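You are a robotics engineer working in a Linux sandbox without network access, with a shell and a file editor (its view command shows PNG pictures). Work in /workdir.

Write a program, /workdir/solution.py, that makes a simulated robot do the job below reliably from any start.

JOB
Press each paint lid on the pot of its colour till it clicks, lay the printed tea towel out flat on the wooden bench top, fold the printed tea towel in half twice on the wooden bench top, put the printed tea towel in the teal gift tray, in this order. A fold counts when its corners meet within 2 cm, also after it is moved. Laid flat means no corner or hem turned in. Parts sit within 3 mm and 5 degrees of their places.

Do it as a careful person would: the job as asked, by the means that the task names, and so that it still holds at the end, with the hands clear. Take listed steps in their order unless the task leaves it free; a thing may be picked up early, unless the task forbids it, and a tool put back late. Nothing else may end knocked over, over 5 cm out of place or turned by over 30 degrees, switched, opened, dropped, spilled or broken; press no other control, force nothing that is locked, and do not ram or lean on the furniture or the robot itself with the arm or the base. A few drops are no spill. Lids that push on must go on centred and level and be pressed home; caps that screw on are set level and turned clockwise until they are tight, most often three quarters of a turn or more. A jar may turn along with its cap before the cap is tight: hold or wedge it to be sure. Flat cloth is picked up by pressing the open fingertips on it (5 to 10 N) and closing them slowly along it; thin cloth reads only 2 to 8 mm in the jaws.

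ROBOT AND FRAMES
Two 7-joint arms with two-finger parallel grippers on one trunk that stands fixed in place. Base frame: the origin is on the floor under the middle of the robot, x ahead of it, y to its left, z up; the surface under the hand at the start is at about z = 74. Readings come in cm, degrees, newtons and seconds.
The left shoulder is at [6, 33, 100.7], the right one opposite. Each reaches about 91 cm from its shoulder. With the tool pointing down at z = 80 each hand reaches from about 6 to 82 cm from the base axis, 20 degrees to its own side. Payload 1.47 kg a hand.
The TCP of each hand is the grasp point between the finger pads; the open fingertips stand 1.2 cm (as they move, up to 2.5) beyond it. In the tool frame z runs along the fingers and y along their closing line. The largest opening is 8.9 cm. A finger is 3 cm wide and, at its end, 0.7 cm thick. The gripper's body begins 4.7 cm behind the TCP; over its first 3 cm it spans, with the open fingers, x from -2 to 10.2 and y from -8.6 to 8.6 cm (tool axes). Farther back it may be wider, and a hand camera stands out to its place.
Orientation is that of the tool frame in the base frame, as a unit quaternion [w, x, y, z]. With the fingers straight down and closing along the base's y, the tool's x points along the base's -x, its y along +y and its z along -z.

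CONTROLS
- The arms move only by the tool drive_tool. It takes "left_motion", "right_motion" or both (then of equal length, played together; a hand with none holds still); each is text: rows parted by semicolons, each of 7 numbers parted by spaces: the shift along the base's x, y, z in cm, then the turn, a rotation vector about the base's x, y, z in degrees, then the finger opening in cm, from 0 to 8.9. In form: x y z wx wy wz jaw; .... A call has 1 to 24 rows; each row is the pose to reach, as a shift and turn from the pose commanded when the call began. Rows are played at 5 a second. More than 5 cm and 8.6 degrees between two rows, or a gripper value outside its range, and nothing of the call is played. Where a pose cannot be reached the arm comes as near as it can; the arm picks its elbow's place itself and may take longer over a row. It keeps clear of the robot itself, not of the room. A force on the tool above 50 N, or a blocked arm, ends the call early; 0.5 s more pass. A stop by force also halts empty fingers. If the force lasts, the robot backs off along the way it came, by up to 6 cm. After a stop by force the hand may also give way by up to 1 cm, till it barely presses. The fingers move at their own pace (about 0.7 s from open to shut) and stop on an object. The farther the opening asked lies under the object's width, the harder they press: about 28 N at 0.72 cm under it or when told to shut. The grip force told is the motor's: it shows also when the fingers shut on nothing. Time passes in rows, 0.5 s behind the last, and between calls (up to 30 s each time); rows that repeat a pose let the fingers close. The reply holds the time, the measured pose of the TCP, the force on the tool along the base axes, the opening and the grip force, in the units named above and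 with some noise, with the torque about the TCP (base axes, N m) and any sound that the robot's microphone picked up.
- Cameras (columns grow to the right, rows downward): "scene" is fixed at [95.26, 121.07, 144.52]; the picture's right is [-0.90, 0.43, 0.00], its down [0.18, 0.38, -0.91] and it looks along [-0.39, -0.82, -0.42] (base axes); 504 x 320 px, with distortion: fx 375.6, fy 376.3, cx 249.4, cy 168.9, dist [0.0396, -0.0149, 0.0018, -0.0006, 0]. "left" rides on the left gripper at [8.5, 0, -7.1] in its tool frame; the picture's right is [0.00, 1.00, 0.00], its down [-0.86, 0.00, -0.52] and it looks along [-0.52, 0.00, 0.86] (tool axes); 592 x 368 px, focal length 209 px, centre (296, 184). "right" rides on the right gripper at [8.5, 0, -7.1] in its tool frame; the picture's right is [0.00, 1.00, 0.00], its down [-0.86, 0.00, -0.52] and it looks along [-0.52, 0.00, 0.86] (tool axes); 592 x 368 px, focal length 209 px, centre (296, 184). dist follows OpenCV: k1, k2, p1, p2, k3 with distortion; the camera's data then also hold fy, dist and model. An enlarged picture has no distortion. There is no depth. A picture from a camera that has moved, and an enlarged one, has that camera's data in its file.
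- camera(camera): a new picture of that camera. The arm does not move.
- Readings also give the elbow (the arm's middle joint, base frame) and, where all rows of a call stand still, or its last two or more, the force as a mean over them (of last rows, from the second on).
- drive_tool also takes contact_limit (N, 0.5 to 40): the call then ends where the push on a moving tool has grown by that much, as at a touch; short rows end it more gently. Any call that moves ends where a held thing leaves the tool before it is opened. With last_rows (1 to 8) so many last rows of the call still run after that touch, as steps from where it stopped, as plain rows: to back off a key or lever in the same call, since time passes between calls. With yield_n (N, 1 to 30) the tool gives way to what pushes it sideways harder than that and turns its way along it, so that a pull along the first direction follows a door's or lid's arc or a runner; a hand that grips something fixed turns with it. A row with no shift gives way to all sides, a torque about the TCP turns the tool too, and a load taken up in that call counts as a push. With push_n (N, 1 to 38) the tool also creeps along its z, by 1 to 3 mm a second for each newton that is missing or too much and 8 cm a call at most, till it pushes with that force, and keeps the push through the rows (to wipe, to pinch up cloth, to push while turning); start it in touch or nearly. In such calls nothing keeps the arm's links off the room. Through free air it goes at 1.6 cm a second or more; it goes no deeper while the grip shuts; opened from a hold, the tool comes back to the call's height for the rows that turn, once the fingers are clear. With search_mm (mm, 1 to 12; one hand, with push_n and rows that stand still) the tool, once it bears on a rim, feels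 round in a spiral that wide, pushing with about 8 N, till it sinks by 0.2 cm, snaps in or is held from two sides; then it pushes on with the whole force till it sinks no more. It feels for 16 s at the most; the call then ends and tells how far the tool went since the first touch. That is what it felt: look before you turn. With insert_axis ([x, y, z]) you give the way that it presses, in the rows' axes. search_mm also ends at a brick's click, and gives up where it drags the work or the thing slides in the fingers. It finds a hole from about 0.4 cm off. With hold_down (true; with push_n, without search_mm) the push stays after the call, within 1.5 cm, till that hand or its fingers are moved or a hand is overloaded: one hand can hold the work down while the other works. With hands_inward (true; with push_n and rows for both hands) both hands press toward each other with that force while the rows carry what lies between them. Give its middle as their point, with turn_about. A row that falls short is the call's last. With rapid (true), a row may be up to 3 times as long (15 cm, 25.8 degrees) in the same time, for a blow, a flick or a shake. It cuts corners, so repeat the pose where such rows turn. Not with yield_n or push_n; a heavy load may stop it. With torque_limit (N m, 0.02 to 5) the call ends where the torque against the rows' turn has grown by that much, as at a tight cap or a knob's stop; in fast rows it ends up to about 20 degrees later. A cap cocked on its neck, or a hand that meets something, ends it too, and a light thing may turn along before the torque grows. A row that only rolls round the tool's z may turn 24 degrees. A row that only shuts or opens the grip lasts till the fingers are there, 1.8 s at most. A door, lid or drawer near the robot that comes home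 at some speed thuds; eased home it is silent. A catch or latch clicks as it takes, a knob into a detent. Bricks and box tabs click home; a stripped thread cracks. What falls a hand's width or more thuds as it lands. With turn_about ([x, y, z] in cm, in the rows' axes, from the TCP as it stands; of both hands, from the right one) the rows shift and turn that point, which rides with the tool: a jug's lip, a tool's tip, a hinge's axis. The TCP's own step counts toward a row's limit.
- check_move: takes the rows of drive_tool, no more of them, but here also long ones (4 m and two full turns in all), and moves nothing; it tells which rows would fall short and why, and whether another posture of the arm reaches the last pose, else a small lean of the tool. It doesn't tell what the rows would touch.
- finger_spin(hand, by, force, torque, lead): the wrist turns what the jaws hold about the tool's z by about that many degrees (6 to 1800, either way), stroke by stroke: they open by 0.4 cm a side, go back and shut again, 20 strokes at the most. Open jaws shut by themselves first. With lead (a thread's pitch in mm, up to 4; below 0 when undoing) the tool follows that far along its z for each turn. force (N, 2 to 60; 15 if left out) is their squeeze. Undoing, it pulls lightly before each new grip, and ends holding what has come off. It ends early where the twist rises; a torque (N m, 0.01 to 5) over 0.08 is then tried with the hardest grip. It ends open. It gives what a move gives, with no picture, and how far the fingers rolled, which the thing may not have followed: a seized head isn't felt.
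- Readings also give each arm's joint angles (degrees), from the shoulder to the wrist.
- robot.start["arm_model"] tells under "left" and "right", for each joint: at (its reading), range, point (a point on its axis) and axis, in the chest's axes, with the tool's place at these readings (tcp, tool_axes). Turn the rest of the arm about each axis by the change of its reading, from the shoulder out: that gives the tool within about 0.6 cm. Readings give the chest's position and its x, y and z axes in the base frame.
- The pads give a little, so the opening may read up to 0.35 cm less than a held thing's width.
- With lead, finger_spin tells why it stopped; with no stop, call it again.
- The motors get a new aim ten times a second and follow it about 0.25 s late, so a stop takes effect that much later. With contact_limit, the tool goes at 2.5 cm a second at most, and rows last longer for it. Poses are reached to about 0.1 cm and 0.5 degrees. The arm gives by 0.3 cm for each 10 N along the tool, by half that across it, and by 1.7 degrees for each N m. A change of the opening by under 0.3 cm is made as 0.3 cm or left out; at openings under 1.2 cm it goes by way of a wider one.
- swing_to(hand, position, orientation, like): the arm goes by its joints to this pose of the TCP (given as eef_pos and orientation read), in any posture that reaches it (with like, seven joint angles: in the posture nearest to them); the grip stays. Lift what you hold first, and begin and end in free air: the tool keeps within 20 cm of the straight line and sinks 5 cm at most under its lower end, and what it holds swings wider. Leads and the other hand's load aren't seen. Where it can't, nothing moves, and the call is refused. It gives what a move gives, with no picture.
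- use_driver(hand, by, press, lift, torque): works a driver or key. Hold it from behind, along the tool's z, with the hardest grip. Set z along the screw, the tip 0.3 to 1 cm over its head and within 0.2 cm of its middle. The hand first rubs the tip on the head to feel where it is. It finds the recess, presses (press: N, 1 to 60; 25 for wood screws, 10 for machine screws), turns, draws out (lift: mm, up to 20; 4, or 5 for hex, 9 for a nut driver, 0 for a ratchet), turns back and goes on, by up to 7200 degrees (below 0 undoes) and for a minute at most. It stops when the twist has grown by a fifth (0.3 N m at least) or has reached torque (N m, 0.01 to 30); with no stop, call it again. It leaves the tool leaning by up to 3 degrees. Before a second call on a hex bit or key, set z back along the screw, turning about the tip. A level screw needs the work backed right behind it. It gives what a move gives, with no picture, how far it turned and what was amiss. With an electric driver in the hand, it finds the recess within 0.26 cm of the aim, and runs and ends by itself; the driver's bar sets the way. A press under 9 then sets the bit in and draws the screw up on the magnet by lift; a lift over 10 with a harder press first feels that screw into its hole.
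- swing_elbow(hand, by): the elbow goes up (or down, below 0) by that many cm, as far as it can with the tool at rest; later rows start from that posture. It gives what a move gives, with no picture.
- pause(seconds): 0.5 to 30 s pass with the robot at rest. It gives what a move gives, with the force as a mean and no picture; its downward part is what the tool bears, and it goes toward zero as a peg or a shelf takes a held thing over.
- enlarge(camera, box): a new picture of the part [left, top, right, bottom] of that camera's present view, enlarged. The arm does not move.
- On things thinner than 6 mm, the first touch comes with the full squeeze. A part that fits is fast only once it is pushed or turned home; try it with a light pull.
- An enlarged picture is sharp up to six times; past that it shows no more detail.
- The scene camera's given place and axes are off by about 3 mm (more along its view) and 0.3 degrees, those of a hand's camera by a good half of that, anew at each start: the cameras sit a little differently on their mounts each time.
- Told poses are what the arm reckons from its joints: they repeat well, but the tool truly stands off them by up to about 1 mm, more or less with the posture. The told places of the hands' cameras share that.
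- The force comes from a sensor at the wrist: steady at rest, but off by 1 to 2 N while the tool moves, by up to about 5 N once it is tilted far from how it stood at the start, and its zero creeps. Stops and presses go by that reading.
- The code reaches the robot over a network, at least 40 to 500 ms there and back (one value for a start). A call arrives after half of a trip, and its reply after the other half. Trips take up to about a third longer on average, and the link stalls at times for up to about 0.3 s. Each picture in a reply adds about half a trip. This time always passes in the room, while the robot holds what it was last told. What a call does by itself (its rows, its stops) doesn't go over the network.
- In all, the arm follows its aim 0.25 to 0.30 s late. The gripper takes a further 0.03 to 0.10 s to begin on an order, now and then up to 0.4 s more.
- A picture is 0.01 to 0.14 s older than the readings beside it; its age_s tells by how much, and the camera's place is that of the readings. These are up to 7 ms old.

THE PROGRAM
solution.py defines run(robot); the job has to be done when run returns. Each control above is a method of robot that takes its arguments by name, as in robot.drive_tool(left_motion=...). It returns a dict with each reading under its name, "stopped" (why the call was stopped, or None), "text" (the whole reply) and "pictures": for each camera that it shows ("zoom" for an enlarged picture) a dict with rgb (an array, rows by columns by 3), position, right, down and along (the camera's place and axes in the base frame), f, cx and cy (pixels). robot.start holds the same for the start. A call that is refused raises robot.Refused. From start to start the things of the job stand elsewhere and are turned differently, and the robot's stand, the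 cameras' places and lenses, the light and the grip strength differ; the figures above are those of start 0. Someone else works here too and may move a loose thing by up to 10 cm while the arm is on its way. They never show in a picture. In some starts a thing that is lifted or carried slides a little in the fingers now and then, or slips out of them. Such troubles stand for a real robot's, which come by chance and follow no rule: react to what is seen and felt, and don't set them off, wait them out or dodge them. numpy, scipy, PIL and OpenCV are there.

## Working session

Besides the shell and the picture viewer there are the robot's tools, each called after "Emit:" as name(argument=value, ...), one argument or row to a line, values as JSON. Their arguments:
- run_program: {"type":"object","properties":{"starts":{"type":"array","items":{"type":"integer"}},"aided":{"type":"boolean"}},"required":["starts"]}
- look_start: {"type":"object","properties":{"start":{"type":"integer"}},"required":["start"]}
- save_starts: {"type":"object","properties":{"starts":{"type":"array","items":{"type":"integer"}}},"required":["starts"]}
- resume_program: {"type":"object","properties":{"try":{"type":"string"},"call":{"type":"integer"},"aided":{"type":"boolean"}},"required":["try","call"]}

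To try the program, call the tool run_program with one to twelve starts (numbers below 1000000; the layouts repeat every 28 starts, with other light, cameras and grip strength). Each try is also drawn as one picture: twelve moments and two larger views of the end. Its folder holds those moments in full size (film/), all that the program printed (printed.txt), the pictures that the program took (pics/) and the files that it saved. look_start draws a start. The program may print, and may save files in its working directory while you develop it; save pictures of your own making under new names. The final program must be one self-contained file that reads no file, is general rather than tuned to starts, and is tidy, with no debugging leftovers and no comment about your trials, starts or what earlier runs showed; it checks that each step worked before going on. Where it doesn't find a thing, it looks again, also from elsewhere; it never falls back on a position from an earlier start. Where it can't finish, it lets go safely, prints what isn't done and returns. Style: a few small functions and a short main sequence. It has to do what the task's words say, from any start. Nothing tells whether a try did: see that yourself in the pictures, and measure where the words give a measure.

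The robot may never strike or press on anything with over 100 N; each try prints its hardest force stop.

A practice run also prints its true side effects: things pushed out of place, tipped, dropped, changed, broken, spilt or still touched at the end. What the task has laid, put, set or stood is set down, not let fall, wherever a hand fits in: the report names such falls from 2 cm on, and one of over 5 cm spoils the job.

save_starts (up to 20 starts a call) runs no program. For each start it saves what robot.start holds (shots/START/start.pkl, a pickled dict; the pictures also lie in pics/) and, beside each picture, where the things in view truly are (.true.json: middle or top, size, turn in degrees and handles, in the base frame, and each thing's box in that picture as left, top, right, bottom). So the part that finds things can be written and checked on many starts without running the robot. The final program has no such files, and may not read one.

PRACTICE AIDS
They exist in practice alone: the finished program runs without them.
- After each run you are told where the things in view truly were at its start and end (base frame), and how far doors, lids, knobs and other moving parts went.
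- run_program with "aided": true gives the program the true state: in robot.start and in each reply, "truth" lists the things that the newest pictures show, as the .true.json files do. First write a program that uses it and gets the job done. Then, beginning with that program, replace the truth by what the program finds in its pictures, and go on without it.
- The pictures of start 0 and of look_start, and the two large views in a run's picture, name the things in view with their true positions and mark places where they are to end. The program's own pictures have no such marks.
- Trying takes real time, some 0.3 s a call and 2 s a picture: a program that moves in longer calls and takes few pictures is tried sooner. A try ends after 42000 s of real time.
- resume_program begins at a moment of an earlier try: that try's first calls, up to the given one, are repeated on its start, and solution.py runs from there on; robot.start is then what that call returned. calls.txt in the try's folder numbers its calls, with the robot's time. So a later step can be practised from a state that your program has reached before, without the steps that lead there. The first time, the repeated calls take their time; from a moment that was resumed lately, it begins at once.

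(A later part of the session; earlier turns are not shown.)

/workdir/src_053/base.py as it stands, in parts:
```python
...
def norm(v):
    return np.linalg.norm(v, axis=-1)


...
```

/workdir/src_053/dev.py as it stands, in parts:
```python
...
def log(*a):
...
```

```bash
cd /workdir; cat > tmp/g5.py <<'EOF'
import re,glob,numpy as np,sys
def tw(l): return np.array([list(map(float,t.split())) for t in re.findall(r'\(([-\d. ]+)\)',l.split('TW')[1].split('xy')[0])])
np.set_printoptions(precision=1,suppress=True,linewidth=190,sign=' ')
for run in sys.argv[1:]:
  T=[]
  for d in sorted(glob.glob(f'/workdir/runs/{run}_start*')):
    L=open(d+'/log.txt').read().split('\n'); o=None; h=None
    for i,l in enumerate(L):
        if l.startswith('VIEW_flat') and l.split()[2]=='True':
            c=tw(l); m=c.mean(0); o=[int(np.argmax((c-m)[:,:2]@v)) for v in ((1,-1),(-1,-1),(-1,1),(1,1))]; h=None
        if o is None or 'TW (' not in l: continue
        if l.startswith('ENDS'): b=tw(l)[o]
        if l.startswith('HELD'): w=l.split()[2:4]
        if l.startswith('HUNG'): h=tw(l)[o]; continue
        if h is not None and tw(l)[:,2].max()<4 and not l.startswith('LANDED'):
            t=tw(l)[o]; B=(b-b.mean(0))[:,:2]*(1,-1); t=(t-t.mean(0))[:,[1,0]]
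            if abs(B).max()<2.5:
                D=t-B; T.append(D); print(run,d[-3:],l.split()[0][:6],w,'hang z',h[:,2]-h[:,2].min(),'dx',D[:,0],'dy',D[:,1],'%.1f>%.1f'%tuple(np.linalg.norm(c[:,None]-c,axis=-1).max() for c in (B,t)))
            h=None
  if T: print('median',np.median(T,0).T.tolist(),'\nmad',(1.48*np.median(abs(T-np.median(T,0)),0)).T.round(2).tolist())
EOF
python tmp/g5.py 038 039 040 041 042 053
```

```text
038 365 DOWN ['0.47', '0.23'] hang z [ 0.   1.8  1.1  2.7] dx [-0.8 -0.  -0.2  1.2] dy [-0.   0.3  0.4 -0.6] 2.9>1.8
038 368 DOWN ['0.48', '0.29'] hang z [ 0.   1.5  0.5  2.1] dx [-0.8 -0.1 -0.3  1.2] dy [ 0.7  0.2  0.3 -1.2] 2.6>2.5
038 377 DOWN ['0.32', '0.4'] hang z [ 0.   0.6  0.8  3.7] dx [ 1.1  0.9 -1.4 -0.6] dy [-1.4 -0.9  2.2  0.1] 3.8>2.5
038 399 DOWN ['0.33', '0.2'] hang z [ 0.   0.3  0.3  2.2] dx [-0.9 -0.5  1.1  0.2] dy [ 0.3  0.4  0.2 -0.7] 3.6>1.9
median [[-0.8249999999999957, -0.07499999999999929, -0.2749999999999986, 0.6875000000000071], [0.11250000000000338, 0.21250000000000302, 0.3625000000000007, -0.6874999999999947]] 
mad [[0.06, 0.31, 0.85, 0.72], [0.5, 0.15, 0.17, 0.39]]
039 416 DOWN ['0.65', '0.29'] hang z [ 0.   0.8  0.3  2.2] dx [-2.6 -1.7  1.2  3. ] dy [-0.1 -0.9 -0.2  1.3] 3.2>4.1
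039 419 DOWN ['0.36', '0.2'] hang z [ 2.9  3.9  0.   3.5] dx [-0.8 -0.6  0.8  0.6] dy [ 0.2 -1.   2.  -1. ] 3.9>3.7
039 421 DOWN ['0.34', '0.23'] hang z [ 0.3  0.   1.   2.9] dx [-0.5 -0.2  0.4  0.3] dy [ 0.  -0.6  1.2 -0.6] 2.2>2.0
039 424 DOWN ['0.53', '0.25'] hang z [ 0.1  0.   0.1  1.7] dx [ 0.2 -0.1 -0.4  0.3] dy [-0.1  0.3  0.4 -0.5] 1.5>1.6
039 433 DOWN ['0.34', '0.34'] hang z [ 0.   0.3  1.   1.9] dx [-0.3  0.2  0.2 -0.2] dy [-0.4 -0.6  0.2  0.7] 4.0>3.2
039 447 DOWN ['0.36', '1.04'] hang z [ 0.2  0.   0.3  3.1] dx [ 0.  -0.1 -0.2  0.2] dy [ 0.2  0.1 -0.  -0.2] 2.3>2.6
median [[-0.38749999999999574, -0.15000000000000213, 0.31250000000000355, 0.29999999999999716], [-0.062499999999998224, -0.5750000000000011, 0.3125000000000009, -0.37499999999999556]] 
mad [[0.61, 0.33, 0.72, 0.28], [0.2, 0.61, 0.65, 0.67]]
040 449 DOWN ['0.48', '0.36'] hang z [ 0.6  0.   0.3  0.6] dx [-0.8 -0.5  0.3  0.9] dy [ 0.7 -0.1 -0.2 -0.4] 2.8>1.4
040 455 DOWN ['0.39', '0.35'] hang z [ 0.   0.9  1.9  3. ] dx [-0.8 -0.3  0.6  0.6] dy [-0.8 -1.9  2.4  0.3] 4.8>4.6
040 461 DOWN ['0.35', '0.47'] hang z [ 1.1  0.1  0.   2.2] dx [-0.   0.1 -0.4  0.5] dy [ 0.   0.2  0.3 -0.5] 1.4>2.1
040 468 DOWN ['1.04', '0.4'] hang z [ 1.1  0.   0.5  2.9] dx [-0.3 -1.1  0.5  0.9] dy [-0.6 -0.5  1.7 -0.6] 2.2>3.3
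040 472 DOWN ['0.51', '0.43'] hang z [ 0.   0.6  0.9  2.2] dx [ 0.2  0.3 -0.4 -0.1] dy [ 0.4 -0.4  0.4 -0.2] 2.7>2.1
median [[-0.29999999999999716, -0.32500000000000284, 0.32500000000000284, 0.5749999999999886], [0.0, -0.44999999999999574, 0.3500000000000014, -0.3999999999999986]] 
mad [[0.7, 0.56, 0.37, 0.48], [0.89, 0.52, 0.81, 0.22]]
041 500 DOWN ['0.99', '0.96'] hang z [ 7.   0.   2.4  6.3] dx [ 12.5 -14.6 -13.8  16. ] dy [-4.1  0.8  5.9 -2.5] 2.8>33.2
041 500 DOWN ['0.35', '0.38'] hang z [ 5.5  5.3  0.   2.9] dx [-1.1 -1.   0.6  1.6] dy [-2.4 -2.6  4.1  0.8] 1.2>6.1
041 503 DOWN ['0.4', '0.43'] hang z [ 0.1  0.   2.   3.4] dx [-0.2  0.   0.1  0.1] dy [ 0.4 -0.2 -0.2  0.2] 3.4>3.2
041 505 DOWN ['0.64', '1.08'] hang z [ 0.   0.2  1.2  2.5] dx [-0.7  0.2  0.   0.3] dy [-0.1 -0.8  2.1 -1.1] 4.3>3.8
041 508 DOWN ['0.41', '0.75'] hang z [ 0.   0.   0.1  0.5] dx [ 0.   0.  -0.1  0.1] dy [ 0.2  0.3 -0.2 -0.4] 2.3>2.5
041 524 FETCHE ['1.08', '0.44'] hang z [ 5.8  0.   0.   7. ] dx [ 5.6 -7.   0.5  1. ] dy [-5.9 -0.   6.4 -0.3] 2.2>14.9
041 524 DOWN ['0.92', '0.32'] hang z [ 7.2  0.1  0.   6.1] dx [ 6.  -7.5 -4.3  5.9] dy [-2.4  2.8  0.4 -0.8] 4.1>14.5
041 529 DOWN ['0.4', '0.32'] hang z [ 4.3  4.8  0.   3.1] dx [ 0.4  0.2 -0.6  0. ] dy [-0.8 -0.8  1.9 -0.4] 4.2>5.5
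041 531 DOWN ['0.32', '0.73'] hang z [ 9.1  0.   0.   6.9] dx [ 5.8 -5.9 -6.1  6.2] dy [-5.3  2.   4.2 -0.9] 3.1>14.8
median [[0.3999999999999986, -1.0250000000000057, -0.10000000000000142, 0.9500000000000064], [-2.375, -0.049999999999993605, 2.0500000000000007, -0.375]] 
mad [[2.26, 1.89, 0.96, 1.26], [3.29, 1.18, 3.18, 0.78]]
042 533 DOWN ['0.36', '1.06'] hang z [ 0.4  0.   0.2  3.5] dx [-0.2  1.  -0.2 -0.5] dy [ 0.5 -0.4  0.4 -0.4] 2.5>3.1
042 536 DOWN ['0.43', '0.36'] hang z [ 0.4  1.   0.   2.3] dx [-0.7  0.3 -0.1  0.4] dy [ 0.7 -0.  -0.1 -0.6] 2.7>2.7
042 539 DOWN ['0.56', '0.41'] hang z [ 0.   1.2  1.8  3.3] dx [-0.3  0.  -0.6  0.9] dy [-0.4  0.1  1.  -0.6] 4.2>3.3
042 552 DOWN ['0.6', '0.43'] hang z [ 0.   0.1  2.   2. ] dx [-0.4  0.3  0.   0.1] dy [ 1.1 -0.1 -0.3 -0.8] 2.8>2.6
042 557 DOWN ['0.32', '0.28'] hang z [ 0.1  0.6  0.   2.8] dx [-0.6 -0.2 -0.4  1.2] dy [ 0.9  0.6 -0.3 -1.2] 3.8>2.1
042 557 DOWN ['0.44', '0.44'] hang z [ 0.5  0.   1.6  2.8] dx [-0.1  0.1 -0.2  0.2] dy [ 0.3 -0.5 -0.1  0.4] 3.4>2.5
042 559 DOWN ['0.43', '0.69'] hang z [ 0.   0.3  1.1  4.1] dx [-0.2 -0.3  0.3  0.3] dy [ 0.5  0.1 -0.  -0.4] 2.8>3.4
042 564 DOWN ['0.55', '0.48'] hang z [ 0.   1.4  1.9  3. ] dx [-0.7 -0.3  1.3 -0.2] dy [ 1.1 -0.7 -0.3 -0.2] 2.0>2.6
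median [[-0.3499999999999943, 0.05000000000000071, -0.13750000000000284, 0.23749999999999716], [0.6249999999999973, -0.0375000000000032, -0.11250000000000338, -0.5250000000000039]] 
mad [[0.28, 0.43, 0.26, 0.48], [0.46, 0.39, 0.24, 0.26]]
053 616 INTRAY ['0.67', '1.04'] hang z [ 1.3  1.3  0.   1.4] dx [-0.1  0.2 -0.6  0.5] dy [-2.5 -1.3  2.2  1.6] 2.0>6.8
053 616 INTRAY ['1.09', '0.83'] hang z [ 0.   2.9  2.5  3.3] dx [-1.9  0.5  0.5  1. ] dy [ 0.3 -0.6 -0.2  0.3] 1.6>3.6
053 618 INTRAY ['0.81', '0.64'] hang z [ 0.1  0.   0.4  2.1] dx [-2.2  0.1  0.7  1.3] dy [-0.7  0.3  0.1  0.3] 1.6>3.3
053 619 INTRAY ['1.16', '0.44'] hang z [ 0.2  0.   1.4  2.8] dx [-0.2 -1.1  0.5  1. ] dy [ 0.2 -0.4 -0.8  0.9] 3.1>3.9
053 619 INTRAY ['0.68', '0.4'] hang z [ 0.3  0.5  0.   1.1] dx [ 0.  -0.2 -0.2  0.3] dy [ 0.1 -0.2 -0.1  0.1] 2.0>1.9
053 622 INTRAY ['0.48', '0.44'] hang z [ 0.   1.5  2.1  5.4] dx [-0.4 -0.4 -0.1  0.8] dy [-1.2 -1.3  0.8  1.9] 2.3>2.8
053 622 INTRAY ['1.08', '0.48'] hang z [ 0.   0.1  0.3  1.4] dx [-0.5 -0.7 -0.   1.3] dy [-0.7 -0.2  0.3  0.6] 1.1>2.3
053 622 INTRAY ['0.68', '0.4'] hang z [ 0.5  0.2  0.   1.4] dx [ 0.7 -0.9  0.   0.2] dy [-0.2  0.1  0.6 -0.4] 1.6>2.8
053 625 INTRAY ['1.17', '1.2'] hang z [ 0.   0.1  0.2  2.2] dx [-0.6 -0.8  0.1  1.3] dy [-1.1  0.3  0.3  0.6] 2.5>4.6
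053 625 INTRAY ['0.75', '0.65'] hang z [ 0.3  0.   0.3  2.5] dx [-0.3 -0.6  0.4  0.5] dy [-0.3 -0.  -0.   0.4] 1.9>2.3
053 626 INTRAY ['0.76', '1.03'] hang z [ 0.   0.7  1.4  1.8] dx [-0.2 -0.1 -0.6  0.8] dy [ 0.1  0.1  0.1 -0.2] 1.2>2.4
053 627 INTRAY ['0.52', '0.41'] hang z [ 1.2  0.8  0.   1.8] dx [ 0.4  0.3 -0.3 -0.4] dy [-0.9 -0.7  1.5  0. ] 2.5>3.7
053 631 INTRAY ['0.64', '0.43'] hang z [ 0.7  1.4  0.   2.8] dx [ 0.5  0.6 -1.2  0. ] dy [-0.8 -0.6 -0.2  1.7] 2.3>3.1
053 631 INTRAY ['1.16', '0.69'] hang z [ 0.   0.4  3.2  3.2] dx [-1.1 -0.6  0.5  1.1] dy [-1.  -0.8  0.6  1. ] 3.2>3.0
053 632 INTRAY ['1.12', '0.48'] hang z [ 0.   0.4  0.1  1.7] dx [ 0.2  0.1 -0.2 -0.2] dy [-0.1 -0.   0.1  0.1] 1.6>1.7
053 632 INTRAY ['0.64', '0.4'] hang z [ 0.   0.5  0.5  1.1] dx [-0.1 -0.4 -0.   0.6] dy [-1.9  0.4  0.6  0.7] 0.4>2.8
053 639 INTRAY ['0.4', '1.06'] hang z [ 0.   0.7  2.   3.4] dx [-0.7  0.1 -0.7  1.3] dy [ 0.2 -0.6 -0.3  0.6] 1.3>1.6
median [[-0.25, -0.17499999999999716, -0.02499999999999858, 0.8249999999999957], [-0.7000000000000011, -0.20000000000000462, 0.09999999999999787, 0.5749999999999957]] 
mad [[0.52, 0.59, 0.63, 0.67], [0.81, 0.56, 0.52, 0.63]]
```

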